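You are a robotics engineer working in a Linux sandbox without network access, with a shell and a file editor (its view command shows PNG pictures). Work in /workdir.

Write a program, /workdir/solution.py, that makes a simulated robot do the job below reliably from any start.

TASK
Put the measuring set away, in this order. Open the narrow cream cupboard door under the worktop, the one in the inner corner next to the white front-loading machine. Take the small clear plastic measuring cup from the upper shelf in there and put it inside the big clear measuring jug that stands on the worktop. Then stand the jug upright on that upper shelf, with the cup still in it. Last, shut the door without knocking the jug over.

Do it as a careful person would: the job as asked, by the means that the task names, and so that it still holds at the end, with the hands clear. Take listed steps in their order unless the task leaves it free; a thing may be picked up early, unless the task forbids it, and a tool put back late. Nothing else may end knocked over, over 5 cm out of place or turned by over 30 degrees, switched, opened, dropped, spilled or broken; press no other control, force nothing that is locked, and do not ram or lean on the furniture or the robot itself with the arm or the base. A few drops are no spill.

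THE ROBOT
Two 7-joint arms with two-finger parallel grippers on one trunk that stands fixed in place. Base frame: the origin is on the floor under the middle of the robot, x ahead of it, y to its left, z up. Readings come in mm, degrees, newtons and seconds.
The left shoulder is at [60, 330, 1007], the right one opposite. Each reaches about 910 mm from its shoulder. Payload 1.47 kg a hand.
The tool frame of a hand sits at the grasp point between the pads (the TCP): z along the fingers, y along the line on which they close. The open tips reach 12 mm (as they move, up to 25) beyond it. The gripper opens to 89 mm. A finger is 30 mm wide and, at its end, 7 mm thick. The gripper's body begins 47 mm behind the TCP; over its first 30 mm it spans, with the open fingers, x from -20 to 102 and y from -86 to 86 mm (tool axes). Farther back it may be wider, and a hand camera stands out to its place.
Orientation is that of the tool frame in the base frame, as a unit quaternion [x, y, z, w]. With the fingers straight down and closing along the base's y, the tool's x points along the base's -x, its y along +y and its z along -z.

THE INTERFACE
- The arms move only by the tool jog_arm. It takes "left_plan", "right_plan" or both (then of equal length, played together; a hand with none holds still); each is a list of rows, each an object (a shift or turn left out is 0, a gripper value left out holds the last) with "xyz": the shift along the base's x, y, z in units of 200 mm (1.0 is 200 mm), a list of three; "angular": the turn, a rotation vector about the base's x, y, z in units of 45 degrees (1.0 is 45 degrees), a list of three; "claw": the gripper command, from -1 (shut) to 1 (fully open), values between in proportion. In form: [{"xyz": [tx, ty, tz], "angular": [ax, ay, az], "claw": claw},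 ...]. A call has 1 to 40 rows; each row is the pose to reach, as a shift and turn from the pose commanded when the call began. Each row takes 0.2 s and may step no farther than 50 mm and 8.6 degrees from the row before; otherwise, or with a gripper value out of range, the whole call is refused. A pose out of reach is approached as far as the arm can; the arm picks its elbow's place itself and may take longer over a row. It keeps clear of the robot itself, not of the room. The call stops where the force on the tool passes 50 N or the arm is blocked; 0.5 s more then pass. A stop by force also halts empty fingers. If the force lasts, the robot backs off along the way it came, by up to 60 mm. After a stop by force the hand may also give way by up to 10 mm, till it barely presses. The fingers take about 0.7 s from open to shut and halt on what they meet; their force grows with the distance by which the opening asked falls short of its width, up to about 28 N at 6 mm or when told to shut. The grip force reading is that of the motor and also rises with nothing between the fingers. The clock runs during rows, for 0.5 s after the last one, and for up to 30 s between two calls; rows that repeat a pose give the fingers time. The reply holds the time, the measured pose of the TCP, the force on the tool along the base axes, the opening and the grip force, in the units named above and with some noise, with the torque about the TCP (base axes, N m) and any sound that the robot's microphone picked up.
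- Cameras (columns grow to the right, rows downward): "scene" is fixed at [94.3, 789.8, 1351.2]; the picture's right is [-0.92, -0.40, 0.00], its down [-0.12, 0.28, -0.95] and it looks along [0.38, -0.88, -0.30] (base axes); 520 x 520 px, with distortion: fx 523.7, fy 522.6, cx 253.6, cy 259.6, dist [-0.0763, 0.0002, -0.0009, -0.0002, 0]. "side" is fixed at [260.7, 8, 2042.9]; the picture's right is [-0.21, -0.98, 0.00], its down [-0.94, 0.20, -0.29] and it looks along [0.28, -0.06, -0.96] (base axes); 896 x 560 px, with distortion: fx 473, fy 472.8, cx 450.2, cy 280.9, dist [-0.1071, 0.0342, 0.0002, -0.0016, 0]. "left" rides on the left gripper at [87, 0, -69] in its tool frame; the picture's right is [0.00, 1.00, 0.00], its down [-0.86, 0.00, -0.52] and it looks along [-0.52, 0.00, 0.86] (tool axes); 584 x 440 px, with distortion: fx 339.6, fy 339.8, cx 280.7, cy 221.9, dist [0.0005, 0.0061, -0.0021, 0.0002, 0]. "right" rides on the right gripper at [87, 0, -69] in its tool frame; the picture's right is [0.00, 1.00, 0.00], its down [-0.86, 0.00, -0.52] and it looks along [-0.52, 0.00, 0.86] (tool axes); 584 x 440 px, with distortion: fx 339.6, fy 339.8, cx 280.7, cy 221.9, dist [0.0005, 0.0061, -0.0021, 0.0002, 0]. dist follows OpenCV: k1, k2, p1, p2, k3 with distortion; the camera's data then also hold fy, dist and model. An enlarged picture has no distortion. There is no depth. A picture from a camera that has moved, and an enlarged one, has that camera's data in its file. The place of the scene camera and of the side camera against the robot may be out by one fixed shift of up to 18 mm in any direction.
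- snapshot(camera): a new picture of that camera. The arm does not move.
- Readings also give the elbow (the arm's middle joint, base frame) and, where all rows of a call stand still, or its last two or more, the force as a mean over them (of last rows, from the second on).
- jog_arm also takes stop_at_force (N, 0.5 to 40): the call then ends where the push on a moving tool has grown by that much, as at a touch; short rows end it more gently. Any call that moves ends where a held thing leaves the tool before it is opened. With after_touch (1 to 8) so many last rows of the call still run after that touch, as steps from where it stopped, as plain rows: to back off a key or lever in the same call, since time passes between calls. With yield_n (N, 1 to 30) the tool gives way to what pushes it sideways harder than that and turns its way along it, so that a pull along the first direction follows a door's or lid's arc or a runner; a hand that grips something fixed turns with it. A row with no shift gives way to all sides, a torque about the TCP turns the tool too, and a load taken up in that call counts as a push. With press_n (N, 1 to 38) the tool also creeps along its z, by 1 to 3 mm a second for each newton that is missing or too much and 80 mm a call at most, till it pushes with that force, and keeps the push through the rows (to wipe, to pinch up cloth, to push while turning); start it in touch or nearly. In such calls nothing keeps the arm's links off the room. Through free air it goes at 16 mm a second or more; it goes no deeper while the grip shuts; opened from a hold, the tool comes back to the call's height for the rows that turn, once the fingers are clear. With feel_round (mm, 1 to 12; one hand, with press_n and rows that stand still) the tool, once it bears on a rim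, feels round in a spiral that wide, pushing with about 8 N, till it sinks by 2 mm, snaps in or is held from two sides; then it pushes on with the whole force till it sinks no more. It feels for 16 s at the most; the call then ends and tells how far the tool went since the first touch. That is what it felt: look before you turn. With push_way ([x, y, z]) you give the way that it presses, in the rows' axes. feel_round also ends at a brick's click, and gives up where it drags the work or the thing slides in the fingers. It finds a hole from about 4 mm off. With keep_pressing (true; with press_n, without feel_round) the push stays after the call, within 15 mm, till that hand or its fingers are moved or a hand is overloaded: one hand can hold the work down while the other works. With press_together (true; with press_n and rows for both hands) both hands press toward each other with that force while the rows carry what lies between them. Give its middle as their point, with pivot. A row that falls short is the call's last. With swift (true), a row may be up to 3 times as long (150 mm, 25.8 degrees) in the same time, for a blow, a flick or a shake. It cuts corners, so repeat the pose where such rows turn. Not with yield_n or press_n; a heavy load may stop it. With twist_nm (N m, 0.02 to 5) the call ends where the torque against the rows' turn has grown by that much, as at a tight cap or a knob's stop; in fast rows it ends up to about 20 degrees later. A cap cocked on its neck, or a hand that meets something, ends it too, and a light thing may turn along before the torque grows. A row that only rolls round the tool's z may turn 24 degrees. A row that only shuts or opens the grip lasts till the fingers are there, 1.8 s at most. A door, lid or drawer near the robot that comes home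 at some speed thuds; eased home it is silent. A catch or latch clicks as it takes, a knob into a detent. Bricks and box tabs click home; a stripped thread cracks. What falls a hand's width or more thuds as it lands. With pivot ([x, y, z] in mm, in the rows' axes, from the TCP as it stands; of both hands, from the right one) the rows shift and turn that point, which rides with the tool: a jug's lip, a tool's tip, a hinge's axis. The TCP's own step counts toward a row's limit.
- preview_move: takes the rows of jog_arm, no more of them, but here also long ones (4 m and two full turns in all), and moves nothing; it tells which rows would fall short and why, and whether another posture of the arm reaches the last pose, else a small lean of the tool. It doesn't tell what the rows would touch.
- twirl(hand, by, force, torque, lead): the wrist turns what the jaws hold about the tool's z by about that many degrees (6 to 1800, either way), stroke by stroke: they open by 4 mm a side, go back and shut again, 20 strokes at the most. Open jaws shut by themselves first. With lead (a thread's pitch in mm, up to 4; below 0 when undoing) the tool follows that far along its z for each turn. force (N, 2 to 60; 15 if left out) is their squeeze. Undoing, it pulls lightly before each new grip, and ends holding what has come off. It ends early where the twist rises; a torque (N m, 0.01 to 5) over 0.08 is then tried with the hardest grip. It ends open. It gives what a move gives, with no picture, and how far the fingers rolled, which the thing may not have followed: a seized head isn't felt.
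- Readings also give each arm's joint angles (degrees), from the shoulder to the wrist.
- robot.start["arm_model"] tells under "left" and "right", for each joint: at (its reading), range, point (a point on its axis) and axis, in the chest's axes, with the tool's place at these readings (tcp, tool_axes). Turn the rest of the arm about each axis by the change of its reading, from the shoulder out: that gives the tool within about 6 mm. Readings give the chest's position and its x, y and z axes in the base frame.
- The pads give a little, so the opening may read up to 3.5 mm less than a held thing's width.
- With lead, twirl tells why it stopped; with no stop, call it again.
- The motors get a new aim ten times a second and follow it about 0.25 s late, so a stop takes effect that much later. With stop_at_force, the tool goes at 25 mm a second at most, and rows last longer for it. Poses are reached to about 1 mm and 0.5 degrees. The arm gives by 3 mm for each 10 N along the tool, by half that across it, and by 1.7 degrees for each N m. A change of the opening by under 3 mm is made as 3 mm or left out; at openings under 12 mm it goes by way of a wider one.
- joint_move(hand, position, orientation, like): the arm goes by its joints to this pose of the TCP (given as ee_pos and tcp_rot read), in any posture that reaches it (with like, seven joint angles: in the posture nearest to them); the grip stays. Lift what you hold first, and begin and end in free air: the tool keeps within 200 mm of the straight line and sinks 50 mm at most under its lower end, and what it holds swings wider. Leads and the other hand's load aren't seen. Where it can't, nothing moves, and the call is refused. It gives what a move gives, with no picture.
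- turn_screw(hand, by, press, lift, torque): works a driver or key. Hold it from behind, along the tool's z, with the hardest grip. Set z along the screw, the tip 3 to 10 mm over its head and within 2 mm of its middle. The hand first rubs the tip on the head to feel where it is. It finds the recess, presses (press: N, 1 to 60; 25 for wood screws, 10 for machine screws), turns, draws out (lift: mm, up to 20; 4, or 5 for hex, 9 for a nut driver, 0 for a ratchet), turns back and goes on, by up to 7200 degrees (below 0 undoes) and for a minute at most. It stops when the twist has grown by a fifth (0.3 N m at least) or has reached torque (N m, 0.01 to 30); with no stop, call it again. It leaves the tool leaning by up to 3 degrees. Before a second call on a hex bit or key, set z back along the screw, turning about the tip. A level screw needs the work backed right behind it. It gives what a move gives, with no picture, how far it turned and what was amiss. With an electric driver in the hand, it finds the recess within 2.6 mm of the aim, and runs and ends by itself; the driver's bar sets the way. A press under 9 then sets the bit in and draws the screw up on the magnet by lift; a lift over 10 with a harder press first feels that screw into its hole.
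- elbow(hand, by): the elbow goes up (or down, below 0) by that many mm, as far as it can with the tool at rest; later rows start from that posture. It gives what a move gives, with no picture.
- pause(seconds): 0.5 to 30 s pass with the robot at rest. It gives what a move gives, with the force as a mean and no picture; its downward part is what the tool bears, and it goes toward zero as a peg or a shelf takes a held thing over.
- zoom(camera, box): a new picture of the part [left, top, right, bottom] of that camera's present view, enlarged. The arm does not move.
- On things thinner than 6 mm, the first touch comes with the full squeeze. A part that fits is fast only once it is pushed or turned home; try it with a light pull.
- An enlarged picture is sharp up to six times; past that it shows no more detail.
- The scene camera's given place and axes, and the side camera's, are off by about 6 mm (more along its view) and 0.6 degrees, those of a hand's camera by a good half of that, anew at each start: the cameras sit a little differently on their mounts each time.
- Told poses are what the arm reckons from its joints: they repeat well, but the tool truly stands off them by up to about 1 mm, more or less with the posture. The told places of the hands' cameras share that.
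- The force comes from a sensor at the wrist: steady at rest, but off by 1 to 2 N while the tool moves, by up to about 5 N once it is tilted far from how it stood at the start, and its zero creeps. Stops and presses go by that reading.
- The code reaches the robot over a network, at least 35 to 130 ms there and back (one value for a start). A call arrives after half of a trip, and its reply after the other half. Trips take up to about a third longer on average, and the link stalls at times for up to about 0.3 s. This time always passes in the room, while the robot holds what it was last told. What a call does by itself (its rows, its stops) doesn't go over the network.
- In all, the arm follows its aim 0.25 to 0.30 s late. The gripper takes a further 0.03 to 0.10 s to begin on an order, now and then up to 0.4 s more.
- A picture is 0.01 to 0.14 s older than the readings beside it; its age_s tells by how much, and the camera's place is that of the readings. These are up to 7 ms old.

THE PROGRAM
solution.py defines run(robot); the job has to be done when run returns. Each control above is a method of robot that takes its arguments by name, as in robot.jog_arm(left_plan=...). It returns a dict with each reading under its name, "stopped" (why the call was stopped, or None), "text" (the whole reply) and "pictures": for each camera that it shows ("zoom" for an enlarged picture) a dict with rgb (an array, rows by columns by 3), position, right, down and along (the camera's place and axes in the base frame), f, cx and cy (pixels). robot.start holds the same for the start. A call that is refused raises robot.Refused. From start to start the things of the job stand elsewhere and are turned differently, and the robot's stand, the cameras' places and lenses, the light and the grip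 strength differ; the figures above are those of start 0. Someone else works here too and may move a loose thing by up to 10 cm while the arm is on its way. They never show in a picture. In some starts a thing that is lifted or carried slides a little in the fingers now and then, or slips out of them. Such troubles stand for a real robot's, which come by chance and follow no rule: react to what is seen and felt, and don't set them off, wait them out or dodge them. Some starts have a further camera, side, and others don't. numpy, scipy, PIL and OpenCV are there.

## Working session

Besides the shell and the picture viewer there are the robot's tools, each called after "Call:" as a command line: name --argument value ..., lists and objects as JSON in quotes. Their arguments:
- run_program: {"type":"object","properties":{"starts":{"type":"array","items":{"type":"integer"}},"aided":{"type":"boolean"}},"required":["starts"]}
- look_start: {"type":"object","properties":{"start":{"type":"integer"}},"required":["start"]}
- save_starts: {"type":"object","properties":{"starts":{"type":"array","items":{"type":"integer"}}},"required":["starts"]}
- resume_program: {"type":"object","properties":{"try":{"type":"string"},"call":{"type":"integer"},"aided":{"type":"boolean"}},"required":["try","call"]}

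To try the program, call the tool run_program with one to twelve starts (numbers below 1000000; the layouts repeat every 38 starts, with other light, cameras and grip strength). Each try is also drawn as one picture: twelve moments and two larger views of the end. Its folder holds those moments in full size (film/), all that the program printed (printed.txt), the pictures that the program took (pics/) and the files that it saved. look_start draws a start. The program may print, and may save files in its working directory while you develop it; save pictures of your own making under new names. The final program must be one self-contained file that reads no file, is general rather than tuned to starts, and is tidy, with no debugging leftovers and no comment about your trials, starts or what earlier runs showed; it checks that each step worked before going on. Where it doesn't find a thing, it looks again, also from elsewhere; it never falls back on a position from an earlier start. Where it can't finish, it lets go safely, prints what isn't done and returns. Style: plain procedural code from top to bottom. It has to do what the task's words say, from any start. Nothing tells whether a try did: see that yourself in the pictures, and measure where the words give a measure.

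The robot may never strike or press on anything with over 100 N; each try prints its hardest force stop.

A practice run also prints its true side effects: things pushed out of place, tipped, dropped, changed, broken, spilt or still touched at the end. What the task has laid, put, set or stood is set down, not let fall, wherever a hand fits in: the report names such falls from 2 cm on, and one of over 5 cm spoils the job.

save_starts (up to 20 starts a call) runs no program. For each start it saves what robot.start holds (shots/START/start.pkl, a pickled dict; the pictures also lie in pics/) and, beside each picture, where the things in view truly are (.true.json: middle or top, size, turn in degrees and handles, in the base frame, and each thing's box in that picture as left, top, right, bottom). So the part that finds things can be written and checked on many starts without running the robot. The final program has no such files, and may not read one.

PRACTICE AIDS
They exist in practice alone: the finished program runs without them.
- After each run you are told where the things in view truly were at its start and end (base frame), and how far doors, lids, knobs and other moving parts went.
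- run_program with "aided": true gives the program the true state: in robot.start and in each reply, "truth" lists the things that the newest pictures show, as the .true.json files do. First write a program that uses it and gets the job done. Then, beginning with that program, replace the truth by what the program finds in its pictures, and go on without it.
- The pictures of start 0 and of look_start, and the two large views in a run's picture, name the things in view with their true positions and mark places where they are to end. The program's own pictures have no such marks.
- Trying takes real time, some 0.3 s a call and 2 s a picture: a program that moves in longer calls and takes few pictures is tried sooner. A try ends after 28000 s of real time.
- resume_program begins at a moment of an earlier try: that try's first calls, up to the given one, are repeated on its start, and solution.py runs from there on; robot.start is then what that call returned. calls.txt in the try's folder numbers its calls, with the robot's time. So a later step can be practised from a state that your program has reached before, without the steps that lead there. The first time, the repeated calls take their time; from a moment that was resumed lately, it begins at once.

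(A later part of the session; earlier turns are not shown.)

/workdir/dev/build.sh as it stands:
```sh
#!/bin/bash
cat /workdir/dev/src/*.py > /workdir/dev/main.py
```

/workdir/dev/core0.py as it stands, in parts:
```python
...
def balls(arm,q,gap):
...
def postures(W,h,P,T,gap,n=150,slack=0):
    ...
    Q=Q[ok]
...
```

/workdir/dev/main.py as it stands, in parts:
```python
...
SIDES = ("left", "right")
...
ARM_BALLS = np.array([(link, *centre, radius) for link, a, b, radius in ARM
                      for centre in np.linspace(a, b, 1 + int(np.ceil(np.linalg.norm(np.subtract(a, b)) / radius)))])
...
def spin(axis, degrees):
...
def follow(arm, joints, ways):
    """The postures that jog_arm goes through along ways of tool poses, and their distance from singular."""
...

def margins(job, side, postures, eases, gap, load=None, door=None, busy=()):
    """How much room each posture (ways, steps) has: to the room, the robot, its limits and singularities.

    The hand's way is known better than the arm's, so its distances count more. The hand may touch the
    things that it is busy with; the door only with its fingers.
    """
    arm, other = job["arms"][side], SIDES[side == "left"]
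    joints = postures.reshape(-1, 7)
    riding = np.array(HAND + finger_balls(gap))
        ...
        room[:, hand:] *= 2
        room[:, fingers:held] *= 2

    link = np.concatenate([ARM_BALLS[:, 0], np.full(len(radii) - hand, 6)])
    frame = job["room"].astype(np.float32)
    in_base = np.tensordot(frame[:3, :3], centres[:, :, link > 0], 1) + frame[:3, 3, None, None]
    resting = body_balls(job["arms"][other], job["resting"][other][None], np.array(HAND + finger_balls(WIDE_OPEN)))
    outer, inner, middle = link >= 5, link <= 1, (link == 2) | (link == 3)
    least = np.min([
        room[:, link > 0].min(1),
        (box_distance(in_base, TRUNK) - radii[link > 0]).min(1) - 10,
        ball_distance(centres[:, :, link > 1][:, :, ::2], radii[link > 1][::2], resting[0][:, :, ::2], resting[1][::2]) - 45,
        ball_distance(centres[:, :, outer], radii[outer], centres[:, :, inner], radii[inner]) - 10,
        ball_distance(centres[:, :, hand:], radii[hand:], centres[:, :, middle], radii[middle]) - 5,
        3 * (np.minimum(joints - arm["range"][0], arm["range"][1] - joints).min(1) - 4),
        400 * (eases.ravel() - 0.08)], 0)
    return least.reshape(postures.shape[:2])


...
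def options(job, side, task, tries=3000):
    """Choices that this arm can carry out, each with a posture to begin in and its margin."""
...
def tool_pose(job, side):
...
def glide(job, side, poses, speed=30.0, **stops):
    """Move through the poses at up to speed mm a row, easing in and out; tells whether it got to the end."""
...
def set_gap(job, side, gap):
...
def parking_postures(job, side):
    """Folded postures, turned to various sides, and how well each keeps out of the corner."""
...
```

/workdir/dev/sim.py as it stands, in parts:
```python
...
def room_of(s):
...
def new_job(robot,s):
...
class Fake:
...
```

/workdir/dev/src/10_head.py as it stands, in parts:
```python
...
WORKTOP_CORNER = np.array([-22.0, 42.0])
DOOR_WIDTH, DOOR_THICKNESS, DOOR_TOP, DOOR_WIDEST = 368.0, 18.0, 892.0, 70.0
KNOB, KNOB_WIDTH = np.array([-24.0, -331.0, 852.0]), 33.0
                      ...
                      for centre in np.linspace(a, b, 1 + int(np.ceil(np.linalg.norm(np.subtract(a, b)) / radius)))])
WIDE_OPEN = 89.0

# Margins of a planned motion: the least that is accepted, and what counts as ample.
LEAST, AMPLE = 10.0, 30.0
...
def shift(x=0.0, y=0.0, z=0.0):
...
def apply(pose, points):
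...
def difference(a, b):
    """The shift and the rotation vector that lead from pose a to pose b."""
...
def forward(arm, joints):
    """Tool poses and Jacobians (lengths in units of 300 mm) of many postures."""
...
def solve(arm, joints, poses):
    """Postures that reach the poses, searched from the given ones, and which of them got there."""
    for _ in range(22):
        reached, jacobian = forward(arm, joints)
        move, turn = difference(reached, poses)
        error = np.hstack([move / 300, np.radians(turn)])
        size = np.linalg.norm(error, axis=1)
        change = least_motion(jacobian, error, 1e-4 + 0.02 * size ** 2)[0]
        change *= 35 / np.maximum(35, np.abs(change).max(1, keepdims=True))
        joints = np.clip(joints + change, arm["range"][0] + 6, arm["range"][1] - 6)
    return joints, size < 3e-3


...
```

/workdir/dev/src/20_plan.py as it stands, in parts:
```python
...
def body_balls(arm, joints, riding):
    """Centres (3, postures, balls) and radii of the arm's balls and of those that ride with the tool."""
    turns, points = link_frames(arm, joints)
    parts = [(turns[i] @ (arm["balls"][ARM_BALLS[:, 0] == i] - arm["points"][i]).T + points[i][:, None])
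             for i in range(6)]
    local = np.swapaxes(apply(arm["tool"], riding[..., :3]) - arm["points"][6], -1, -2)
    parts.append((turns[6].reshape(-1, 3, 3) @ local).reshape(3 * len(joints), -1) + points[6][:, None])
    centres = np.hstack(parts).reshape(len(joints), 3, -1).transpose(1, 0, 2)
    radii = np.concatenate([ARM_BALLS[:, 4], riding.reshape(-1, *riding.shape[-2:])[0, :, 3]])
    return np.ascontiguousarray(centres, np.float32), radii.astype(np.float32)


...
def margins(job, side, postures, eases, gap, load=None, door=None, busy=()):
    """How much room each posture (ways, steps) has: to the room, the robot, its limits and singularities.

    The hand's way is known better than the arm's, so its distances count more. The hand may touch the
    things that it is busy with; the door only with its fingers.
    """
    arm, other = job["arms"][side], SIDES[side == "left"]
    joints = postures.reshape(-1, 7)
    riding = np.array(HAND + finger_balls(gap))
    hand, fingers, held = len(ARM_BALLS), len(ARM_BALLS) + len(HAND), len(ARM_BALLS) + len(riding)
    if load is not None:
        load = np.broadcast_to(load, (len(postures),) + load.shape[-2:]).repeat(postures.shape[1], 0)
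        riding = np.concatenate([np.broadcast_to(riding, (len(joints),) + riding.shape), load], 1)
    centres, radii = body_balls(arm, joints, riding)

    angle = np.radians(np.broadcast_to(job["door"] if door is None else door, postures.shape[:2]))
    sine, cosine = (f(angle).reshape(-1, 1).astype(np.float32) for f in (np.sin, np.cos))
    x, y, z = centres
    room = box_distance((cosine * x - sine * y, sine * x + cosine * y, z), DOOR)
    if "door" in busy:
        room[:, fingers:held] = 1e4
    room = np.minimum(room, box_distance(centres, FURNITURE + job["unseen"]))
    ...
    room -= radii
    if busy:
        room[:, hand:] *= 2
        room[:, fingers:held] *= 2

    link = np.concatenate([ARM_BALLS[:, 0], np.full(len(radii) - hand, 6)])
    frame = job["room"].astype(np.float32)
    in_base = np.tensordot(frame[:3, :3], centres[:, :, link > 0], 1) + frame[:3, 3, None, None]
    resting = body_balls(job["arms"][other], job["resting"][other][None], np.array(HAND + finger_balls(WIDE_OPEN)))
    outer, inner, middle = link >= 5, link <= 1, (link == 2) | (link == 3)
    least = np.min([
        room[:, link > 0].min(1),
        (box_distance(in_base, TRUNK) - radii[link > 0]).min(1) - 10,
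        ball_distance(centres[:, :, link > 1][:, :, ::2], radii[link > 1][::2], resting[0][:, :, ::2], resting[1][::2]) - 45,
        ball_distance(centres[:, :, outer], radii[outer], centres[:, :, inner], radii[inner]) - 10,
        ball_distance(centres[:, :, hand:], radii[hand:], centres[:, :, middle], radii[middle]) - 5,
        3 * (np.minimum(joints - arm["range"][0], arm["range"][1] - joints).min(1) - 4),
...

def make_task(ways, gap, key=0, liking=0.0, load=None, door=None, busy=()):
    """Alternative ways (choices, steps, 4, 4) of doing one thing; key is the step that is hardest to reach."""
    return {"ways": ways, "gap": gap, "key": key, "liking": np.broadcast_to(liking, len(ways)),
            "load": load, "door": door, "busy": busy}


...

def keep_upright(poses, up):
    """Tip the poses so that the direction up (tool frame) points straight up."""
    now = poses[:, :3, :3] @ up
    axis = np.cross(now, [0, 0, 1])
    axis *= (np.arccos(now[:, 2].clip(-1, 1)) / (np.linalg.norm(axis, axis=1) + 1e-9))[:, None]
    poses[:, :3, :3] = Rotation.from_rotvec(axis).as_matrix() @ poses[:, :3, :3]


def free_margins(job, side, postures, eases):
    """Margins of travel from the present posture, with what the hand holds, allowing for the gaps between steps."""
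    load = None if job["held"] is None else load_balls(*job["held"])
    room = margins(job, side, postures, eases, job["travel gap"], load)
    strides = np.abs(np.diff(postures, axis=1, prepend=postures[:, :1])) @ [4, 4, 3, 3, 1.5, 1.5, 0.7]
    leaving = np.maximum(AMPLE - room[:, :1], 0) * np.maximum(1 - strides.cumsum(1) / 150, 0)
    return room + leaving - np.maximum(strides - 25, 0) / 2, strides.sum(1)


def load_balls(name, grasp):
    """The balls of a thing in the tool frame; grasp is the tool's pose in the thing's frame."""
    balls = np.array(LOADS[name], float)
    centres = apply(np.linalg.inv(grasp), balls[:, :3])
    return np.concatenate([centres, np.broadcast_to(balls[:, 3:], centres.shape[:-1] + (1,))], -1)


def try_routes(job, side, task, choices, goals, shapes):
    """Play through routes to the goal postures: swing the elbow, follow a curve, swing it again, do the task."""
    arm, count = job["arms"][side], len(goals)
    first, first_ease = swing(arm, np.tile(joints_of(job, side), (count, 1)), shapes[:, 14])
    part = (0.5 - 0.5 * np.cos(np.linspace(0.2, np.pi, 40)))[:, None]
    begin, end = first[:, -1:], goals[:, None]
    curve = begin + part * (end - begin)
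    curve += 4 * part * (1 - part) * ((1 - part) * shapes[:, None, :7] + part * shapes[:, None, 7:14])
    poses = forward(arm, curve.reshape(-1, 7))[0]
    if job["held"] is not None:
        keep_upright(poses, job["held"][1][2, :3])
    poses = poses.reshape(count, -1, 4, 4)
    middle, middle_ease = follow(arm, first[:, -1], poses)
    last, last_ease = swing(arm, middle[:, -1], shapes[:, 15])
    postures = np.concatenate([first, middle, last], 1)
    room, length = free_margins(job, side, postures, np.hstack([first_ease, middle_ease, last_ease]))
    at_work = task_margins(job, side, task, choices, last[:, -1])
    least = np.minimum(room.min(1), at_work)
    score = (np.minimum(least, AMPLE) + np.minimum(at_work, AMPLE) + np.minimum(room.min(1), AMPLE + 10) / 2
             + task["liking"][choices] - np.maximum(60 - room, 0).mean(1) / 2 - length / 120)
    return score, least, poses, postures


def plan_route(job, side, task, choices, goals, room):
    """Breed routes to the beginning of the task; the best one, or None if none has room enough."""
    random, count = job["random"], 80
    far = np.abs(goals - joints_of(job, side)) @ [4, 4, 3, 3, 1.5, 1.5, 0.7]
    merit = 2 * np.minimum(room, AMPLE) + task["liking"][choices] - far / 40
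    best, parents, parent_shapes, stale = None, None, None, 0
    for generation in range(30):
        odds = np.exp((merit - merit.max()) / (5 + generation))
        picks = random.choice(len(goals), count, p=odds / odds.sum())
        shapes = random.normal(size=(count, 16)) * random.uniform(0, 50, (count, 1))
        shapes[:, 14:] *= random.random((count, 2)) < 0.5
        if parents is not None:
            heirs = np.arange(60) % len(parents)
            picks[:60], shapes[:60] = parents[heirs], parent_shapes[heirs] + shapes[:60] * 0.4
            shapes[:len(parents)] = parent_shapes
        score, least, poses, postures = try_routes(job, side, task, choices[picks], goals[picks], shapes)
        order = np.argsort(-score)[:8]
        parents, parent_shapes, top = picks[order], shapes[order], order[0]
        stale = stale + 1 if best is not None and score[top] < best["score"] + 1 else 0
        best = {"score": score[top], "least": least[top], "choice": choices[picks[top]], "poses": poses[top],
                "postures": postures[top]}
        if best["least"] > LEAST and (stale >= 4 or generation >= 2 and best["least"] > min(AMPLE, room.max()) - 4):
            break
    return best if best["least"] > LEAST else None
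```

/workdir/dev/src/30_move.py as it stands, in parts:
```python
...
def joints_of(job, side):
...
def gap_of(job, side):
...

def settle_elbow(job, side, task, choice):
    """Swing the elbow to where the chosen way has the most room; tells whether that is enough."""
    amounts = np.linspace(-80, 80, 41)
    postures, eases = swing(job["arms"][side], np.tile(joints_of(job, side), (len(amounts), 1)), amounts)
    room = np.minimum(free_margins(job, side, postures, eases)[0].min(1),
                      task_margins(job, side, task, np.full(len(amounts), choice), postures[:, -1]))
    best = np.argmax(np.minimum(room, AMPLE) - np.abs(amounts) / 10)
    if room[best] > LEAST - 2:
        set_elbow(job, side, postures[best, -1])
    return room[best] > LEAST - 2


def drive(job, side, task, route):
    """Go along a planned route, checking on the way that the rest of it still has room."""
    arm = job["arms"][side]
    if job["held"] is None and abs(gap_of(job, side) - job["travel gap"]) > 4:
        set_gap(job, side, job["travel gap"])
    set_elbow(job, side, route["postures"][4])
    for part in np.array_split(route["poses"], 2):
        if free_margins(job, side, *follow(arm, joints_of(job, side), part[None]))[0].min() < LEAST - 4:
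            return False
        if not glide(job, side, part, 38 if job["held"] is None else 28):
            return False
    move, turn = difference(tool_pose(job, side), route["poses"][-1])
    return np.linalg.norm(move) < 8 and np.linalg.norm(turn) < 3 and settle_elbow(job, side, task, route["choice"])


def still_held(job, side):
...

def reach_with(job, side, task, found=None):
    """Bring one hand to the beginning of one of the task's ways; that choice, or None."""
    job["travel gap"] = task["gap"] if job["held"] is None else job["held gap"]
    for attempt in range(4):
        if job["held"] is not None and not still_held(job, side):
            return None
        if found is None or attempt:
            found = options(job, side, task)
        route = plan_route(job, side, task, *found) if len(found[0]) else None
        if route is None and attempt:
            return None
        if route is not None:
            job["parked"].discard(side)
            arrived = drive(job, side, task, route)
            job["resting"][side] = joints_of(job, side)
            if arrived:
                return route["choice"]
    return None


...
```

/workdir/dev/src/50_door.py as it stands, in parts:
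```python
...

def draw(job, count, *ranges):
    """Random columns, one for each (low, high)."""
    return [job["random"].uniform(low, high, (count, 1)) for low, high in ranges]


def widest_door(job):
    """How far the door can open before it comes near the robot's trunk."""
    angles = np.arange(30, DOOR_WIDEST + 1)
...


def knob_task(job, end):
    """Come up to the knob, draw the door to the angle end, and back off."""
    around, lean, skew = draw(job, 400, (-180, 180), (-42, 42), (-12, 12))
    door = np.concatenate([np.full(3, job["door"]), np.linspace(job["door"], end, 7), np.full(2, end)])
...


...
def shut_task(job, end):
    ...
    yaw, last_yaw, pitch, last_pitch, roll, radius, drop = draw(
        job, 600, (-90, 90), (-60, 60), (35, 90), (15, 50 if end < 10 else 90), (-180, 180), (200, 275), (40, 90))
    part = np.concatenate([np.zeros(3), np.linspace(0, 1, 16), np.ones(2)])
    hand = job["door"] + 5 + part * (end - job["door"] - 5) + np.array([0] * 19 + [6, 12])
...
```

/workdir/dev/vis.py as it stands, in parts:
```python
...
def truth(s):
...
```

```bash
cd /workdir/dev; cat > diag.py <<'E'
from sim import *
import inspect,re
src=inspect.getsource(M.margins).replace('def margins','def parts').replace('least = np.min([','least = np.array([').replace('0.08)], 0)','0.08)])').replace('return least.reshape(postures.shape[:2])','return least.reshape((7,)+postures.shape[:2]),room.reshape(postures.shape[:2]+(-1,))')
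exec(src,M.__dict__)
NAMES='room trunk other self1 self2 limit ease'.split()
def why(job,side,task,n=12,tries=6000):
    other=M.SIDES[side=='left'];P,l=M.parking_postures(job,other);job={**job,'resting':{other:P[np.argmax(l)]}}
    L=M.LEAST;M.LEAST=-40
    c,q,r=M.options(job,side,task,tries);M.LEAST=L
    o=np.argsort(-r)[:n]
    if not len(o): print('none');return
    post,e=M.follow(job['arms'][side],q[o],task['ways'][c[o]])
    load=None if task['load'] is None else task['load'][c[o]]
    p,room=M.parts(job,side,post,e,task['gap'],load,task['door'],task['busy'])
    for i,k in enumerate(o):
        X=task['ways'][c[k],task['key']]
        print(side,' '.join(f'{NAMES[j]}={p[j,i].min():.0f}@{p[j,i].argmin()}' for j in range(7)),'ball',room[i].min(0).argmin(),'z',np.round(X[:3,2],2).tolist(),'x',np.round(X[:3,0],2).tolist(),np.round(post[i,task['key']]).astype(int).tolist())
E
OMP_NUM_THREADS=1 python3 - <<'E'
import sys;sys.path.insert(0,'/workdir/dev')
from diag import *
s=26;job=new_job(Fake(s),s)
print(len(M.ARM_BALLS), M.ARM_BALLS[:,0])
for end in (26,18):
  t=M.knob_task(job,end)
  for h in M.SIDES: why(job,h,t,6)
E
```

```text
36 [0. 0. 0. 0. 0. 1. 1. 1. 1. 1. 1. 1. 2. 2. 2. 2. 3. 3. 3. 3. 3. 3. 3. 3.
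 3. 4. 4. 4. 5. 5. 5. 5. 5. 5. 5. 5.]
left room=23@3 trunk=39@11 other=172@0 self1=25@9 self2=137@0 limit=22@9 ease=60@9 ball 47 z [0.77, 0.63, 0.05] x [-0.63, 0.77, -0.03] [63, 32, -9, 134, -84, 90, -102]
left room=22@3 trunk=42@11 other=177@0 self1=25@11 self2=121@0 limit=21@9 ease=47@9 ball 46 z [0.77, 0.64, 0.03] x [-0.63, 0.74, 0.25] [-144, -33, -162, 134, -91, 102, -118]
left room=23@3 trunk=27@0 other=140@0 self1=22@9 self2=156@11 limit=20@9 ease=50@9 ball 47 z [0.77, 0.63, 0.05] x [-0.63, 0.77, -0.03] [-81, -43, 136, 135, -72, 68, -106]
left room=23@3 trunk=8@0 other=132@0 self1=20@9 self2=161@11 limit=19@9 ease=44@9 ball 47 z [0.77, 0.63, 0.05] x [-0.63, 0.77, -0.03] [-75, -48, 130, 136, -67, 62, -108]
left room=22@3 trunk=42@11 other=177@0 self1=25@9 self2=126@0 limit=6@3 ease=52@9 ball 46 z [0.77, 0.64, 0.03] x [-0.63, 0.74, 0.25] [-136, -32, -169, 134, -89, 98, -118]
left room=24@3 trunk=57@11 other=176@0 self1=10@9 self2=144@0 limit=6@9 ease=48@9 ball 48 z [0.78, 0.62, -0.07] x [-0.62, 0.78, 0.07] [59, 26, -6, 138, -86, 84, -111]
right room=23@3 trunk=39@11 other=20@9 self1=245@0 self2=138@11 limit=32@3 ease=88@0 ball 47 z [0.77, 0.63, 0.05] x [-0.63, 0.77, -0.03] [60, 38, -3, 122, -160, 73, 83]
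right room=22@3 trunk=71@11 other=15@11 self1=228@0 self2=147@11 limit=39@3 ease=78@0 ball 47 z [0.77, 0.6, -0.2] x [-0.63, 0.74, -0.22] [35, 33, 22, 120, -158, 54, 55]
right room=23@3 trunk=12@11 other=21@11 self1=172@0 self2=91@11 limit=21@11 ease=88@0 ball 46 z [0.74, 0.67, 0.11] x [-0.66, 0.66, 0.36] [-14, 88, 66, 120, 154, 70, 47]
right room=23@3 trunk=29@11 other=21@11 self1=240@0 self2=127@11 limit=12@3 ease=88@0 ball 46 z [0.74, 0.67, 0.11] x [-0.66, 0.66, 0.36] [53, 39, 3, 122, -167, 79, 105]
right room=31@3 trunk=6@11 other=7@9 self1=251@0 self2=153@11 limit=79@3 ease=90@0 ball 46 z [0.76, 0.62, 0.18] x [-0.65, 0.73, 0.23] [97, 54, -38, 118, -145, 72, 119]
right room=23@3 trunk=56@11 other=16@11 self1=246@0 self2=140@11 limit=6@3 ease=85@0 ball 47 z [0.79, 0.61, -0.05] x [-0.58, 0.73, -0.35] [-133, -35, -169, 121, -160, 66, 55]
left room=27@3 trunk=32@0 other=186@0 self1=48@10 self2=134@11 limit=37@9 ease=69@9 ball 47 z [0.86, 0.51, 0.09] x [-0.51, 0.86, 0.05] [63, 32, -8, 141, -93, 91, -101]
left room=26@3 trunk=60@11 other=176@0 self1=68@9 self2=128@0 limit=40@9 ease=61@11 ball 47 z [0.79, 0.61, -0.03] x [-0.61, 0.79, 0.06] [37, 28, 17, 138, -92, 96, -109]
left room=26@3 trunk=60@11 other=176@0 self1=52@11 self2=125@0 limit=40@9 ease=57@11 ball 47 z [0.79, 0.61, -0.03] x [-0.61, 0.79, 0.06] [-149, -29, -157, 138, -93, 98, -109]
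left room=26@3 trunk=25@0 other=145@0 self1=55@9 self2=156@11 limit=42@10 ease=65@9 ball 46 z [0.84, 0.53, 0.11] x [-0.54, 0.79, 0.3] [98, 44, -42, 139, -80, 70, -117]
left room=23@3 trunk=59@11 other=174@0 self1=75@9 self2=100@0 limit=44@9 ease=47@9 ball 52 z [0.77, 0.64, -0.02] x [0.63, -0.76, -0.17] [10, 39, 45, 136, -99, 114, 64]
left room=22@3 trunk=51@11 other=173@0 self1=58@10 self2=148@11 limit=37@10 ease=67@9 ball 46 z [0.83, 0.56, 0.02] x [-0.55, 0.8, 0.25] [81, 32, -27, 139, -85, 78, -117]
right room=30@3 trunk=107@9 other=30@11 self1=281@0 self2=182@11 limit=176@0 ease=46@3 ball 48 z [0.75, 0.33, -0.57] x [-0.66, 0.46, -0.6] [65, 30, -12, 107, -103, 22, -8]
right room=30@3 trunk=107@9 other=30@11 self1=265@0 self2=177@11 limit=174@0 ease=63@0 ball 48 z [0.75, 0.33, -0.57] x [-0.66, 0.46, -0.6] [39, 30, 19, 109, -109, 33, -13]
right room=30@3 trunk=107@9 other=30@11 self1=227@0 self2=166@11 limit=166@3 ease=69@0 ball 48 z [0.75, 0.33, -0.57] x [-0.66, 0.46, -0.6] [16, 39, 47, 110, -116, 47, -19]
right room=27@3 trunk=31@0 other=33@10 self1=260@0 self2=149@11 limit=88@3 ease=92@0 ball 47 z [0.86, 0.51, 0.09] x [-0.51, 0.86, 0.05] [79, 43, -18, 117, -142, 71, 90]
right room=26@3 trunk=60@11 other=67@11 self1=247@0 self2=157@11 limit=46@3 ease=85@0 ball 47 z [0.79, 0.61, -0.03] x [-0.61, 0.79, 0.06] [70, 36, -12, 120, -156, 63, 90]
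right room=26@3 trunk=51@11 other=61@9 self1=204@0 self2=168@11 limit=57@11 ease=81@0 ball 47 z [0.79, 0.61, -0.03] x [-0.61, 0.79, 0.06] [-87, -43, 144, 119, -151, 56, 103]
```

```bash
cd /workdir/dev; python3 - <<'E'
s=open('src/20_plan.py').read()
a=s.index('def make_task'); b=s.index('def keep_upright')
s=s[:a]+'''def spread(dice, *ranges):
    """Columns of dice (numbers from 0 to 1), each spread over its range (low, high)."""
    return [low + (high - low) * dice[:, i:i + 1] for i, (low, high) in enumerate(ranges)]


def make_task(ways, gap, key=0, liking=0.0, load=None, door=None, busy=()):
    """Alternative ways (choices, steps, 4, 4) of doing one thing; key is the step that is hardest to reach."""
    return {"ways": ways, "gap": gap, "key": key, "liking": np.ravel(liking) + np.zeros(len(ways)),
            "load": load, "door": door, "busy": busy}


def task_margins(job, side, task, ways, joints):
    """The least margin along each way when it is begun in the given posture."""
    postures, eases = follow(job["arms"][side], joints, ways)
    return margins(job, side, postures, eases, task["gap"], task["load"], task["door"], task["busy"]).min(1)


def try_dice(job, side, task, seeds):
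    """Search a posture for each way of the task; the ways that got one, the postures and their margins."""
    arm, key = job["arms"][side], task["key"]
    kept = np.argsort(np.linalg.norm(task["ways"][:, key, :3, 3] - arm["points"][0], axis=1) > 908, kind="stable")
    joints, error = solve(arm, seeds[kept], task["ways"][kept, key])
    solved = np.argsort(error)[:max(10, np.sum(error < 3e-3))]
    kept, joints = kept[solved], joints[solved]
    door = None if task["door"] is None else task["door"][key]
    room = margins(job, side, joints[:, None], np.ones(len(kept)), task["gap"], task["load"], door, task["busy"])
    roomy = np.argsort(-np.minimum(room[:, 0], AMPLE), kind="stable")[:200]
    kept, joints = kept[roomy], joints[roomy]
    begins = follow(arm, joints, task["ways"][kept, key::-1])[0][:, -1]
    return kept, joints, begins, task_margins(job, side, task, task["ways"][kept], begins)


def options(job, side, maker, *details):
    """Breed ways in which this arm can do a task, each with a posture to begin in; None if there are none."""
    random = job["random"]
    dice, seeds = random.random((2000, 8)), random.uniform(*job["arms"][side]["range"], (2000, 7))
    pool = []
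    for generation in range(9):
        task = maker(job, dice, *details)
        kept, joints, begins, room = try_dice(job, side, task, seeds)
        pool.append((dice[kept], joints, begins, room, task["ways"][kept], task["liking"][kept]))
        dice, joints, begins, room, ways, liking = (np.concatenate(part) for part in zip(*pool))
        if generation and (np.sum(room > AMPLE) > 120 or room.max() < -60 + 12 * generation < LEAST):
            break
        merit = 2 * np.minimum(room, AMPLE) + liking + random.gumbel(0, 6, len(room))
        parents = np.resize(np.argsort(-merit)[:30], 200)
        dice = 1 - np.abs(1 - np.abs(dice[parents] + random.normal(size=(200, 8)) * random.uniform(0, 0.15, (200, 1))))
        seeds = joints[parents] + random.normal(0, 15, (200, 7))
    good = room > LEAST
    if not good.any():
        return None
    return {**task, "ways": ways[good], "liking": liking[good], "begins": begins[good], "room": room[good]}


'''+s[b:]
s=s.replace('''def try_routes(job, side, task, choices, goals, shapes):
    """Play through routes to the goal postures: swing the elbow, follow a curve, swing it again, do the task."""
    arm, count = job["arms"][side], len(goals)''','''def try_routes(job, side, task, choices, shapes):
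    """Play through routes to the chosen ways: swing the elbow, follow a curve, swing it again, do the task."""
    arm, count = job["arms"][side], len(choices)''')
s=s.replace('first[:, -1:], goals[:, None]','first[:, -1:], task["begins"][choices, None]')
s=s.replace('task_margins(job, side, task, choices, last[:, -1])','task_margins(job, side, task, task["ways"][choices], last[:, -1])')
s=s.replace('def plan_route(job, side, task, choices, goals, room):','def plan_route(job, side, task):')
s=s.replace('''    far = np.abs(goals - joints_of(job, side)) @ [4, 4, 3, 3, 1.5, 1.5, 0.7]
    merit = 2 * np.minimum(room, AMPLE) + task["liking"][choices] - far / 40''','''    far = np.abs(task["begins"] - joints_of(job, side)) @ STRIDES
    merit = 2 * np.minimum(task["room"], AMPLE) + task["liking"] - far / 40''')
s=s.replace('@ [4, 4, 3, 3, 1.5, 1.5, 0.7]','@ STRIDES')
s=s.replace('random.choice(len(goals)','random.choice(len(merit)').replace('try_routes(job, side, task, choices[picks], goals[picks], shapes)','try_routes(job, side, task, picks, shapes)')
s=s.replace('"choice": choices[picks[top]]','"way": task["ways"][picks[top]]').replace('min(AMPLE, room.max()) - 4','min(AMPLE, task["room"].max()) - 4')
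s=s.replace('''    if load is not None:
        load = np.broadcast_to(load, (len(postures),) + load.shape[-2:]).repeat(postures.shape[1], 0)
        riding = np.concatenate([np.broadcast_to(riding, (len(joints),) + riding.shape), load], 1)
    centres, radii = body_balls(arm, joints, riding)''','''    centres, radii = body_balls(arm, joints, riding if load is None else np.vstack([riding, load]))''')
s=s.replace('''    local = np.swapaxes(apply(arm["tool"], riding[..., :3]) - arm["points"][6], -1, -2)
    parts.append((turns[6].reshape(-1, 3, 3) @ local).reshape(3 * len(joints), -1) + points[6][:, None])''','''    parts.append(turns[6] @ (apply(arm["tool"], riding[:, :3]) - arm["points"][6]).T + points[6][:, None])''')
s=s.replace('riding.reshape(-1, *riding.shape[-2:])[0, :, 3]','riding[:, 3]')
s=s.replace('''    centres = apply(np.linalg.inv(grasp), balls[:, :3])
    return np.concatenate([centres, np.broadcast_to(balls[:, 3:], centres.shape[:-1] + (1,))], -1)''','''    return np.hstack([apply(np.linalg.inv(grasp), balls[:, :3]), balls[:, 3:]])''')
open('src/20_plan.py','w').write(s)
s=open('src/10_head.py').read()
s=s.replace('and which of them got there','and by how much each misses').replace('return joints, size < 3e-3','return joints, size')
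s=s.replace('WIDE_OPEN = 89.0\n','WIDE_OPEN = 89.0\nSTRIDES = np.array([4, 4, 3, 3, 1.5, 1.5, 0.7])     # mm that the arm sweeps for a degree of each joint\n')
open('src/10_head.py','w').write(s)

s=open('src/30_move.py').read()
s=s.replace('def settle_elbow(job, side, task, choice):','def settle_elbow(job, side, task, way):').replace('where the chosen way has','where the way has')
s=s.replace('np.full(len(amounts), choice)','np.tile(way, (len(amounts), 1, 1, 1))').replace('route["choice"]','route["way"]')
a=s.index('def reach_with')
s=s[:a]+'''def reach_with(job, side, task):
    """Bring one hand to the beginning of one of the task's ways; that way, or None."""
    for _ in range(4 if task else 0):
        if job["held"] is not None and not still_held(job, side):
            return None
        job["travel gap"] = task["gap"] if job["held"] is None else job["held gap"]
        route = plan_route(job, side, task)
        if route is None:
            return None
        job["parked"].discard(side)
        if drive(job, side, task, route):
            return route["way"]
    return None


def parking_postures(job, dice, side):
    """Folded postures, turned to various sides, and how well each keeps out of the corner."""
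    postures = np.hstack(spread(dice, (-100, 40), (-35, -20), (0, 0), (75, 90), (0, 0), (95, 115), (-130, 130)))
    places = forward(job["arms"][side], postures)[0][:, :2, 3]
    return postures, np.minimum(np.linalg.norm(places - [-100, -300], axis=1), 620) / 5 - np.abs(postures[:, 0]) / 10


def parking_task(job, dice, side):
    postures, liking = parking_postures(job, dice, side)
    return make_task(forward(job["arms"][side], postures)[0][:, None], gap_of(job, side), liking=liking)


def park(job, side):
    if side not in job["parked"] and reach_with(job, side, options(job, side, parking_task, side)) is not None:
        job["parked"].add(side)


def options_alone(job, side, maker, *details):
    """The options that an arm has once the other one is parked."""
    other = SIDES[side == "left"]
    if other not in job["parked"]:
        postures, liking = parking_postures(job, job["random"].random((200, 7)), other)
        job = {**job, "reading": {**job["reading"], other + "_joint angles": postures[np.argmax(liking)]}}
    return options(job, side, maker, *details)


def reach(job, maker, *details):
    """Bring the hand that suits a task best to its beginning; the hand and the way, or two None."""
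    ranked = []
    for side in SIDES:
        task = options_alone(job, side, maker, *details)
        if task:
            merit = (2 * np.minimum(task["room"], AMPLE) + task["liking"]).max() - 15 * (side in job["parked"])
            ranked.append((merit, side, task))
    for _, side, task in sorted(ranked, key=lambda entry: -entry[0]):
        park(job, SIDES[side == "left"])
        way = reach_with(job, side, task)
        if way is not None:
            return side, way
    return None, None


'''
open('src/30_move.py','w').write(s)
s=open('src/20_plan.py').read()
s=s.replace('job["resting"][other][None]','joints_of(job, other)[None]')
open('src/20_plan.py','w').write(s)

s=open('src/50_door.py').read()
a=s.index('def draw'); b=s.index('def widest_door')
s=s[:a]+s[b:]
s=s.replace('(job, end)','(job, dice, end)').replace('draw(job, 400, ','spread(dice, ').replace('draw(\n        job, 600, ','spread(\n        dice, ').replace('[:, 0]','')
s=s.replace('''    around, lean, skew = spread(dice, (-180, 180), (-42, 42), (-12, 12))''','''    around, lean, skew = spread(dice, (-200, 200), (-42, 42), (-12, 12))''')
open('src/50_door.py','w').write(s)
E
cat > t2.py <<'E'
from sim import *
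np.set_printoptions(precision=0,suppress=True,linewidth=200)
for s in (0,1,2,6,9,12,13,19,22,24,26,29):
    job=new_job(Fake(s),s);job['unseen']=[((-30,-700,900),(500,150,1170))];W=M.widest_door(job);out=[];t=time.time()
    for name,d,f,a in (('knob',0,M.knob_task,22),('widen',22,M.widen_task,W),('shut',W,M.shut_task,0)):
        job['door']=d
        out.append((name,[(len(k['room']),int(k['room'].max())) if k else None for k in (M.options_alone(job,h,f,a) for h in M.SIDES)]))
    print(s,W,out,round(time.time()-t,1))
E
./build.sh; OMP_NUM_THREADS=1 python3 t2.py
```

```text
0 70.0 [('knob', [(325, 68), (280, 78)]), ('widen', [(502, 46), (537, 48)]), ('shut', [(476, 60), (479, 47)])] 4.5
1 70.0 [('knob', [(291, 72), (268, 82)]), ('widen', [(500, 43), (562, 47)]), ('shut', [(424, 61), (372, 59)])] 4.0
2 70.0 [('knob', [(359, 52), (288, 70)]), ('widen', [(49, 17), (453, 48)]), ('shut', [(519, 43), (541, 35)])] 4.8
6 70.0 [('knob', [(232, 64), (319, 85)]), ('widen', [(471, 41), (410, 50)]), ('shut', [(327, 70), (408, 48)])] 3.6
9 70.0 [('knob', [(291, 80), (245, 48)]), ('widen', [(610, 40), (317, 36)]), ('shut', [(399, 64), None])] 3.8
12 70.0 [('knob', [(250, 70), (232, 67)]), ('widen', [(681, 41), (490, 43)]), ('shut', [(365, 57), (190, 26)])] 4.7
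13 70.0 [('knob', [(490, 56), (328, 56)]), ('widen', [(561, 41), (142, 18)]), ('shut', [(401, 61), (38, 19)])] 5.5
19 70.0 [('knob', [(237, 68), (264, 66)]), ('widen', [(501, 43), (598, 44)]), ('shut', [(375, 65), (382, 31)])] 4.7
22 70.0 [('knob', [(339, 61), (288, 76)]), ('widen', [(558, 37), (503, 47)]), ('shut', [(448, 65), (375, 54)])] 4.0
24 70.0 [('knob', [(225, 70), (304, 75)]), ('widen', [(484, 46), (532, 44)]), ('shut', [(681, 59), (504, 42)])] 4.5
26 60.0 [('knob', [(482, 29), (577, 38)]), ('widen', [(284, 25), None]), ('shut', [(737, 38), (92, 22)])] 6.2
29 70.0 [('knob', [(362, 63), (266, 72)]), ('widen', [(576, 46), (375, 46)]), ('shut', [(365, 63), (613, 40)])] 4.4
```

```bash
cd /workdir/dev; cat >> src/50_door.py <<'E'
def crack_door(job):
    """Draw the door ajar by its knob."""
    side, way = reach(job, knob_task, AJAR)
    if side is None or not glide(job, side, way[:3]):
        return False
    glide(job, side, way[3], stop_at_force=10)
    gripped = abs(set_gap(job, side, 0) - KNOB_WIDTH) < 6
    if gripped:
        begin = tool_pose(job, side)
        glide(job, side, way[4:10] @ np.linalg.inv(way[3]) @ begin, 10)
        gripped = gap_of(job, side) > KNOB_WIDTH / 2
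        job["door"] -= difference(begin, tool_pose(job, side))[1][2]
    set_gap(job, side, 56)
    glide(job, side, tool_pose(job, side) @ shift(z=-36))
    return gripped


def widen_door(job):
    side, way = reach(job, widen_task, widest_door(job))
    if side is None:
        return False
    swept = glide(job, side, way[:4], 20) and glide(job, side, way[4:15], 14)
    job["door"] = widest_door(job)
    glide(job, side, way[15:])
    return swept


def push_door_shut(job):
    side, way = reach(job, shut_task, 0.0)
    if side is None:
        return False
    glide(job, side, way[:4], 20)
    glide(job, side, way[4:18], 16)
    glide(job, side, [way[18], shift(x=12) @ way[18]], 4, stop_at_force=10)
    print(job["reading"]["text"], tool_pose(job, side)[:3, 3] - way[18, :3, 3])
    job["door"] = 0.0
    glide(job, side, way[19:])
    return True


E
sed -i 's/^DOOR_WIDTH, DOOR_THICKNESS, DOOR_TOP, DOOR_WIDEST = 368.0, 18.0, 892.0, 70.0/DOOR_WIDTH, DOOR_THICKNESS, DOOR_TOP = 368.0, 18.0, 892.0\nAJAR, DOOR_WIDEST = 22.0, 70.0/' src/10_head.py
./build.sh; sed -i "/job\['resting'\]/d" sim.py
cat > t3.py <<'E'
from sim import *
import sys
np.set_printoptions(precision=0,suppress=True,linewidth=200)
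pr=M.plan_route
def plan(job,side,task):
    t=time.time();r=pr(job,side,task);print('   route',side,len(task['room']),r and (round(r['least']),round(r['score'])),round(time.time()-t,1));return r
M.plan_route=plan
for s in [int(a) for a in sys.argv[1:]] or (0,1,2,6,9,12,13,19,22,24,26,29):
    rb=Fake(s);rb.r['text']='';job=new_job(rb,s);job['unseen']=[((-30,-700,900),(500,150,1170))];t=time.time()
    rb.width=33;a=M.crack_door(job);rb.width=0;b=M.widen_door(job);c=M.push_door_shut(job)
    print(s,a,b,c,rb.calls,rb.r['clock'],round(time.time()-t,1),flush=True)
E
OMP_NUM_THREADS=1 python3 t3.py
```

```text
   route left 397 (60, 197) 0.4
   route right 280 (47, 73) 0.4
   route right 614 (18, 52) 1.3
   route right 532 (39, 102) 0.5
 [12. -0.  0.]
0 True True True 23 59.6 7.7
   route left 399 (33, 192) 0.4
   route right 268 (40, 72) 0.5
   route right 499 (20, 55) 2.3
   route right 402 (56, 102) 0.5
 [12. -0.  0.]
1 True True True 23 60.0 8.9
   route left 394 (49, 198) 0.4
   route right 288 (47, 72) 0.4
   route right 409 (20, 56) 1.1
   route right 528 (27, 85) 0.5
 [12. -0. -0.]
2 True True True 24 57.5 7.8
   route left 391 (41, 198) 0.4
   route right 319 (47, 72) 0.4
   route right 425 (18, 51) 1.9
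   route right 489 (37, 102) 0.5
 [12. -0.  0.]
6 True True True 23 57.0 7.6
   route right 394 (30, 189) 0.4
   route left 291 (34, 68) 0.4
   route left 535 (18, 51) 1.8
   route left 275 (42, 100) 0.5
 [12. -0. -0.]
9 True True True 23 62.4 8.7
   route left 394 (30, 189) 0.4
   route right 232 (45, 72) 0.5
   route right 423 (20, 55) 1.0
   route right 331 (31, 87) 0.5
 [12. -0.  0.]
12 True True True 23 56.6 8.0
   route right 388 (37, 195) 0.4
   route left 490 (25, 50) 2.4
   route left 475 (10, 35) 1.1
   route left 451 (31, 98) 0.5
 [12. -0. -0.]
13 True True True 23 62.2 10.6
   route left 396 (67, 198) 0.4
   route right 264 (46, 72) 0.4
   route right 421 (21, 56) 1.0
   route right 499 (28, 90) 0.5
 [12. -0.  0.]
19 True True True 23 57.6 7.8
   route right 393 (64, 191) 0.4
   route left 339 (39, 63) 0.4
   route left 655 (15, 41) 1.1
   route left 526 (34, 103) 0.5
 [12.  0.  0.]
22 True True True 24 63.3 7.2
   route right 396 (67, 192) 0.4
   route left 225 (38, 66) 0.4
   route left 372 (18, 52) 1.1
   route left 344 (33, 101) 0.5
 [12. -0. -0.]
24 True True True 23 61.8 7.5
   route right 392 (42, 196) 0.4
   route left 482 (28, 52) 0.4
   route left 447 None 4.6
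   route left 738 (27, 68) 1.0
 [12. -0. -0.]
26 True False True 18 53.6 12.5
   route left 394 (63, 196) 0.4
   route right 266 (46, 71) 0.4
   route right 503 (17, 51) 1.1
   route right 634 (32, 100) 0.5
 [12. -0.  0.]
29 True True True 23 60.4 7.8
```

```bash
cd /workdir/dev; python3 - <<'E'
s=open('src/30_move.py').read()
a=s.index('def drive')
s=s[:a]+'''def make_room(job, side):
    """Go straight out of a tight spot, the way that gains the most room."""
    directions = job["random"].normal(size=(120, 3))
    lengths = np.linspace(0, 140, 15)
    moves = directions.T[:, :, None] / np.linalg.norm(directions, axis=1)[:, None] * lengths
    ways = shift(*moves) @ tool_pose(job, side)
    room = margins(job, side, *follow(job["arms"][side], joints_of(job, side), ways), gap_of(job, side), held_balls(job))
    lowest = np.minimum.accumulate(room, axis=1)
    merit = np.where(lowest > room[:, :1] - 1, np.minimum(room, 2 * AMPLE) - lengths / 6, -1e3)
    way, step = np.unravel_index(np.argmax(merit), merit.shape)
    if step and room[0, 0] < 1.5 * AMPLE:
        glide(job, side, ways[way, step], 20)


'''+s[a:]
s=s.replace('''        route = plan_route(job, side, task)
        if route is None:''','''        make_room(job, side)
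        route = plan_route(job, side, task)
        if route is None:''')
open('src/30_move.py','w').write(s)
s=open('src/20_plan.py').read()
s=s.replace('''    load = None if job["held"] is None else load_balls(*job["held"])
    room = margins(job, side, postures, eases, job["travel gap"], load)''','''    room = margins(job, side, postures, eases, job["travel gap"], held_balls(job))''')
s=s.replace('''def try_routes''','''def held_balls(job):
    return None if job["held"] is None else load_balls(*job["held"])


def try_routes''')
open('src/20_plan.py','w').write(s)
E
./build.sh; OMP_NUM_THREADS=1 python3 t3.py 0 13 22 26
```

```text
   route left 397 (60, 197) 0.4
   route right 280 (42, 72) 0.4
   route right 521 (18, 53) 0.8
   route right 350 (42, 99) 0.5
 [12. -0.  0.]
0 True True True 24 57.0 6.4
   route right 388 (62, 200) 0.4
   route left 490 (27, 56) 0.7
   route left 394 None 4.5
   route left 387 (28, 170) 0.4
   route right 69 None 4.5
   route right 350 (45, 98) 0.5
 [12. -0.  0.]
13 True False True 22 57.0 16.2
   route right 393 (64, 190) 0.4
   route left 339 (43, 67) 0.4
   route left 638 (17, 48) 0.9
   route left 447 (35, 102) 0.4
 [12.  0.  0.]
22 True True True 24 62.0 6.4
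   route right 392 (62, 199) 0.4
   route left 482 (27, 44) 1.1
   route left 288 None 4.5
   route left 954 (29, 81) 0.4
 [12. -0. -0.]
26 True False True 21 52.3 12.8
```

```bash
cd /workdir/dev; python3 - <<'E'
s=open('src/20_plan.py').read()
s=s.replace('''    return margins(job, side, postures, eases, task["gap"], task["load"], task["door"], task["busy"]).min(1)
''','''    room = margins(job, side, postures, eases, task["gap"], task["load"], task["door"], task["busy"]).min(1)
    return np.minimum(room, margins(job, side, postures[:, :1], eases[:, :1], task["gap"], task["load"])[:, 0])
''')
open('src/20_plan.py','w').write(s)
s=open('sim.py').read()
s+='''
def true_things(s,T=None):
    T=T or vis.truth(s);B=np.linalg.inv(room_of(s));out={}
    if 'measuring jug' in T:
        j=T['measuring jug'];c=np.array(j['centre'],float);h=np.array(j['handles'][0],float)
        out['jug']=B@M.shift(c[0],c[1],936)@M.spin('z',np.degrees(np.arctan2(*(h-c)[1::-1])))@M.shift(x=-14)
    if 'potted thyme' in T: out['plant']=B@M.shift(*T['potted thyme']['centre'][:2],936)
    return out
'''
open('sim.py','w').write(s)
E
sed -i "s/job\['unseen'\]=\[((-30,-700,900),(500,150,1170))\]/job['things']=true_things(s)/" t3.py t2.py
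./build.sh; cat /workdir/shots/0/pics/000_scene.true.json | head -c 1500; OMP_NUM_THREADS=1 python3 t3.py 0 13 22 26
```

```text
{"time_s": 0.0, "things": [{"name": "corner cupboard door", "centre": [604.0, -120.0, 530.0], "handles": [[478.0, -202.0, 852.0]], "moves": "turns", "axis": [0.0, 0.0, -1.0], "pivot": [729.0, 15.0, 170.0], "now": 0.0, "shut_open": [0.0, 72.0], "box": [115, 307, 282, 534]}, {"name": "measuring jug", "centre": [779.0, -139.0, 1008.0], "size": [173.0, 120.0, 145.0], "yaw": 95.0, "tilt": 0, "foot_top_z": [936.0, 1081.0], "handles": [[772.0, -59.0, 1016.0]], "box": [110, 213, 165, 288]}, {"name": "potted thyme", "centre": [558.0, -431.0, 1046.0], "size": [193.0, 198.0, 220.0], "yaw": -135.0, "tilt": 0, "foot_top_z": [936.0, 1156.0], "box": [239, 175, 316, 267]}]}   route left 398 (60, 197) 0.4
   route right 295 (46, 72) 0.5
   route right 377 (39, 81) 0.5
   route right 403 (30, 100) 0.5
 [12. -0.  0.]
0 True True True 24 57.6 6.4
   route right 388 (62, 200) 0.4
   route left 471 (41, 60) 0.5
   route left 763 (32, 79) 0.5
   route left 491 (32, 97) 0.5
 [12.  0. -0.]
13 True True True 25 66.4 8.1
   route left 391 (47, 199) 0.4
   route right 299 (47, 71) 0.4
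   route right 553 (36, 79) 0.5
   route right 313 (56, 100) 0.5
 [12. -0.  0.]
22 True True True 24 55.4 6.2
   route left 395 (72, 189) 0.4
   route right 620 (32, 61) 0.5
   route right 663 (27, 69) 0.5
   route right 525 (36, 92) 0.5
 [12. -0. -0.]
26 True True True 26 62.4 9.6
```

```bash
cd /workdir/dev; python3 - <<'E'
from sim import *
for s in range(0,40,3):
    st=pickle.load(open(f'/workdir/shots/{s}/start.pkl','rb'))
    out=[]
    for h in M.SIDES:
        c=st['pictures'][h];R=Rot.from_quat(st[h+'_tcp_rot']).as_matrix()
        out.append((np.round(R.T@(np.array(c['position'])-st[h+'_ee_pos']),1).tolist(),np.round(R.T@c['along'],3).tolist(),round(c['f']),c['rgb'].shape[:2]))
    print(s,out,list(st['pictures']),np.round(st['pictures']['scene']['position']))
print({k:(v if k!='rgb' else 0) for k,v in c.items()})
E
```

```text
0 [([86.4, -0.5, -68.6], [-0.517, 0.0, 0.856], 340, (440, 584)), ([85.5, 0.0, -70.7], [-0.517, -0.001, 0.856], 340, (440, 584))] ['scene', 'right', 'left', 'side'] [  94.  790. 1351.]
3 [([85.8, 0.5, -68.3], [-0.518, -0.003, 0.855], 340, (440, 584)), ([86.6, 1.5, -71.1], [-0.517, -0.003, 0.856], 340, (440, 584))] ['scene', 'right', 'left', 'side'] [  95. 1537. 1439.]
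6 [([87.3, -0.3, -68.7], [-0.517, 0.002, 0.856], 340, (440, 584)), ([86.2, -1.3, -70.4], [-0.518, 0.002, 0.855], 340, (440, 584))] ['scene', 'right', 'left', 'side'] [ 317.  840. 1136.]
9 [([86.5, -1.2, -68.6], [-0.517, 0.002, 0.856], 340, (440, 584)), ([85.3, -0.4, -70.9], [-0.517, 0.002, 0.856], 340, (440, 584))] ['scene', 'right', 'left', 'side'] [-121. 1123. 1240.]
12 [([86.3, 0.4, -68.5], [-0.518, -0.0, 0.855], 340, (440, 584)), ([87.6, 0.8, -71.0], [-0.517, 0.0, 0.856], 340, (440, 584))] ['scene', 'right', 'left', 'side'] [ 125.  841. 1274.]
15 [([86.9, 0.5, -68.7], [-0.517, -0.001, 0.856], 340, (440, 584)), ([87.8, -0.2, -70.2], [-0.517, -0.002, 0.856], 340, (440, 584))] ['scene', 'right', 'left', 'side'] [  65.  772. 1350.]
18 [([87.0, 1.1, -67.9], [-0.519, -0.0, 0.855], 340, (440, 584)), ([88.2, -0.1, -70.6], [-0.519, -0.0, 0.855], 340, (440, 584))] ['scene', 'right', 'left', 'side'] [-1012. -1081.  1469.]
21 [([85.9, 0.1, -68.7], [-0.517, 0.001, 0.856], 340, (440, 584)), ([84.0, 1.3, -67.9], [-0.516, -0.0, 0.857], 340, (440, 584))] ['scene', 'right', 'left', 'side'] [ 132.  803. 1197.]
24 [([87.5, -0.3, -68.5], [-0.518, -0.0, 0.855], 340, (440, 584)), ([87.2, -0.8, -70.8], [-0.519, -0.002, 0.855], 340, (440, 584))] ['scene', 'right', 'left', 'side'] [ 290.  824. 1317.]
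27 [([87.7, 0.1, -68.4], [-0.517, 0.002, 0.856], 340, (440, 584)), ([87.4, -0.6, -70.5], [-0.517, 0.001, 0.856], 340, (440, 584))] ['scene', 'right', 'left', 'side'] [ 207.  903. 1189.]
30 [([86.8, 0.9, -69.0], [-0.515, 0.0, 0.857], 340, (440, 584)), ([87.7, 0.2, -70.5], [-0.516, 0.001, 0.856], 340, (440, 584))] ['scene', 'right', 'left', 'side'] [ 368.  879. 1206.]
33 [([85.6, -0.5, -68.4], [-0.516, 0.002, 0.857], 340, (440, 584)), ([85.8, 1.1, -70.8], [-0.516, 0.001, 0.857], 340, (440, 584))] ['scene', 'right', 'left', 'side'] [ 116. 1163. 1490.]
36 [([87.7, 0.5, -68.5], [-0.516, -0.002, 0.856], 340, (440, 584)), ([87.6, -1.1, -71.0], [-0.518, -0.002, 0.856], 340, (440, 584))] ['scene', 'right', 'left', 'side'] [ 198.  811. 1286.]
39 [([87.2, -0.9, -68.4], [-0.519, -0.0, 0.854], 340, (440, 584)), ([85.4, -1.2, -71.0], [-0.519, -0.0, 0.855], 340, (440, 584))] ['scene', 'right', 'left', 'side'] [ 135.  776. 1231.]
{'position': array([ 245.7, -375.8, 1343.2]), 'right': array([-9.e-04,  1.e+00, -7.e-04]), 'down': array([0.8546, 0.001 , 0.5194]), 'along': array([ 5.194e-01, -1.000e-04, -8.546e-01]), 'f': 339.6, 'cx': 280.7, 'cy': 221.9, 'fy': 339.8, 'dist': array([ 0.0005,  0.0061, -0.0021,  0.0002,  0.    ]), 'model': 'radial', 'age_s': 0.043, 'rgb': 0}
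```

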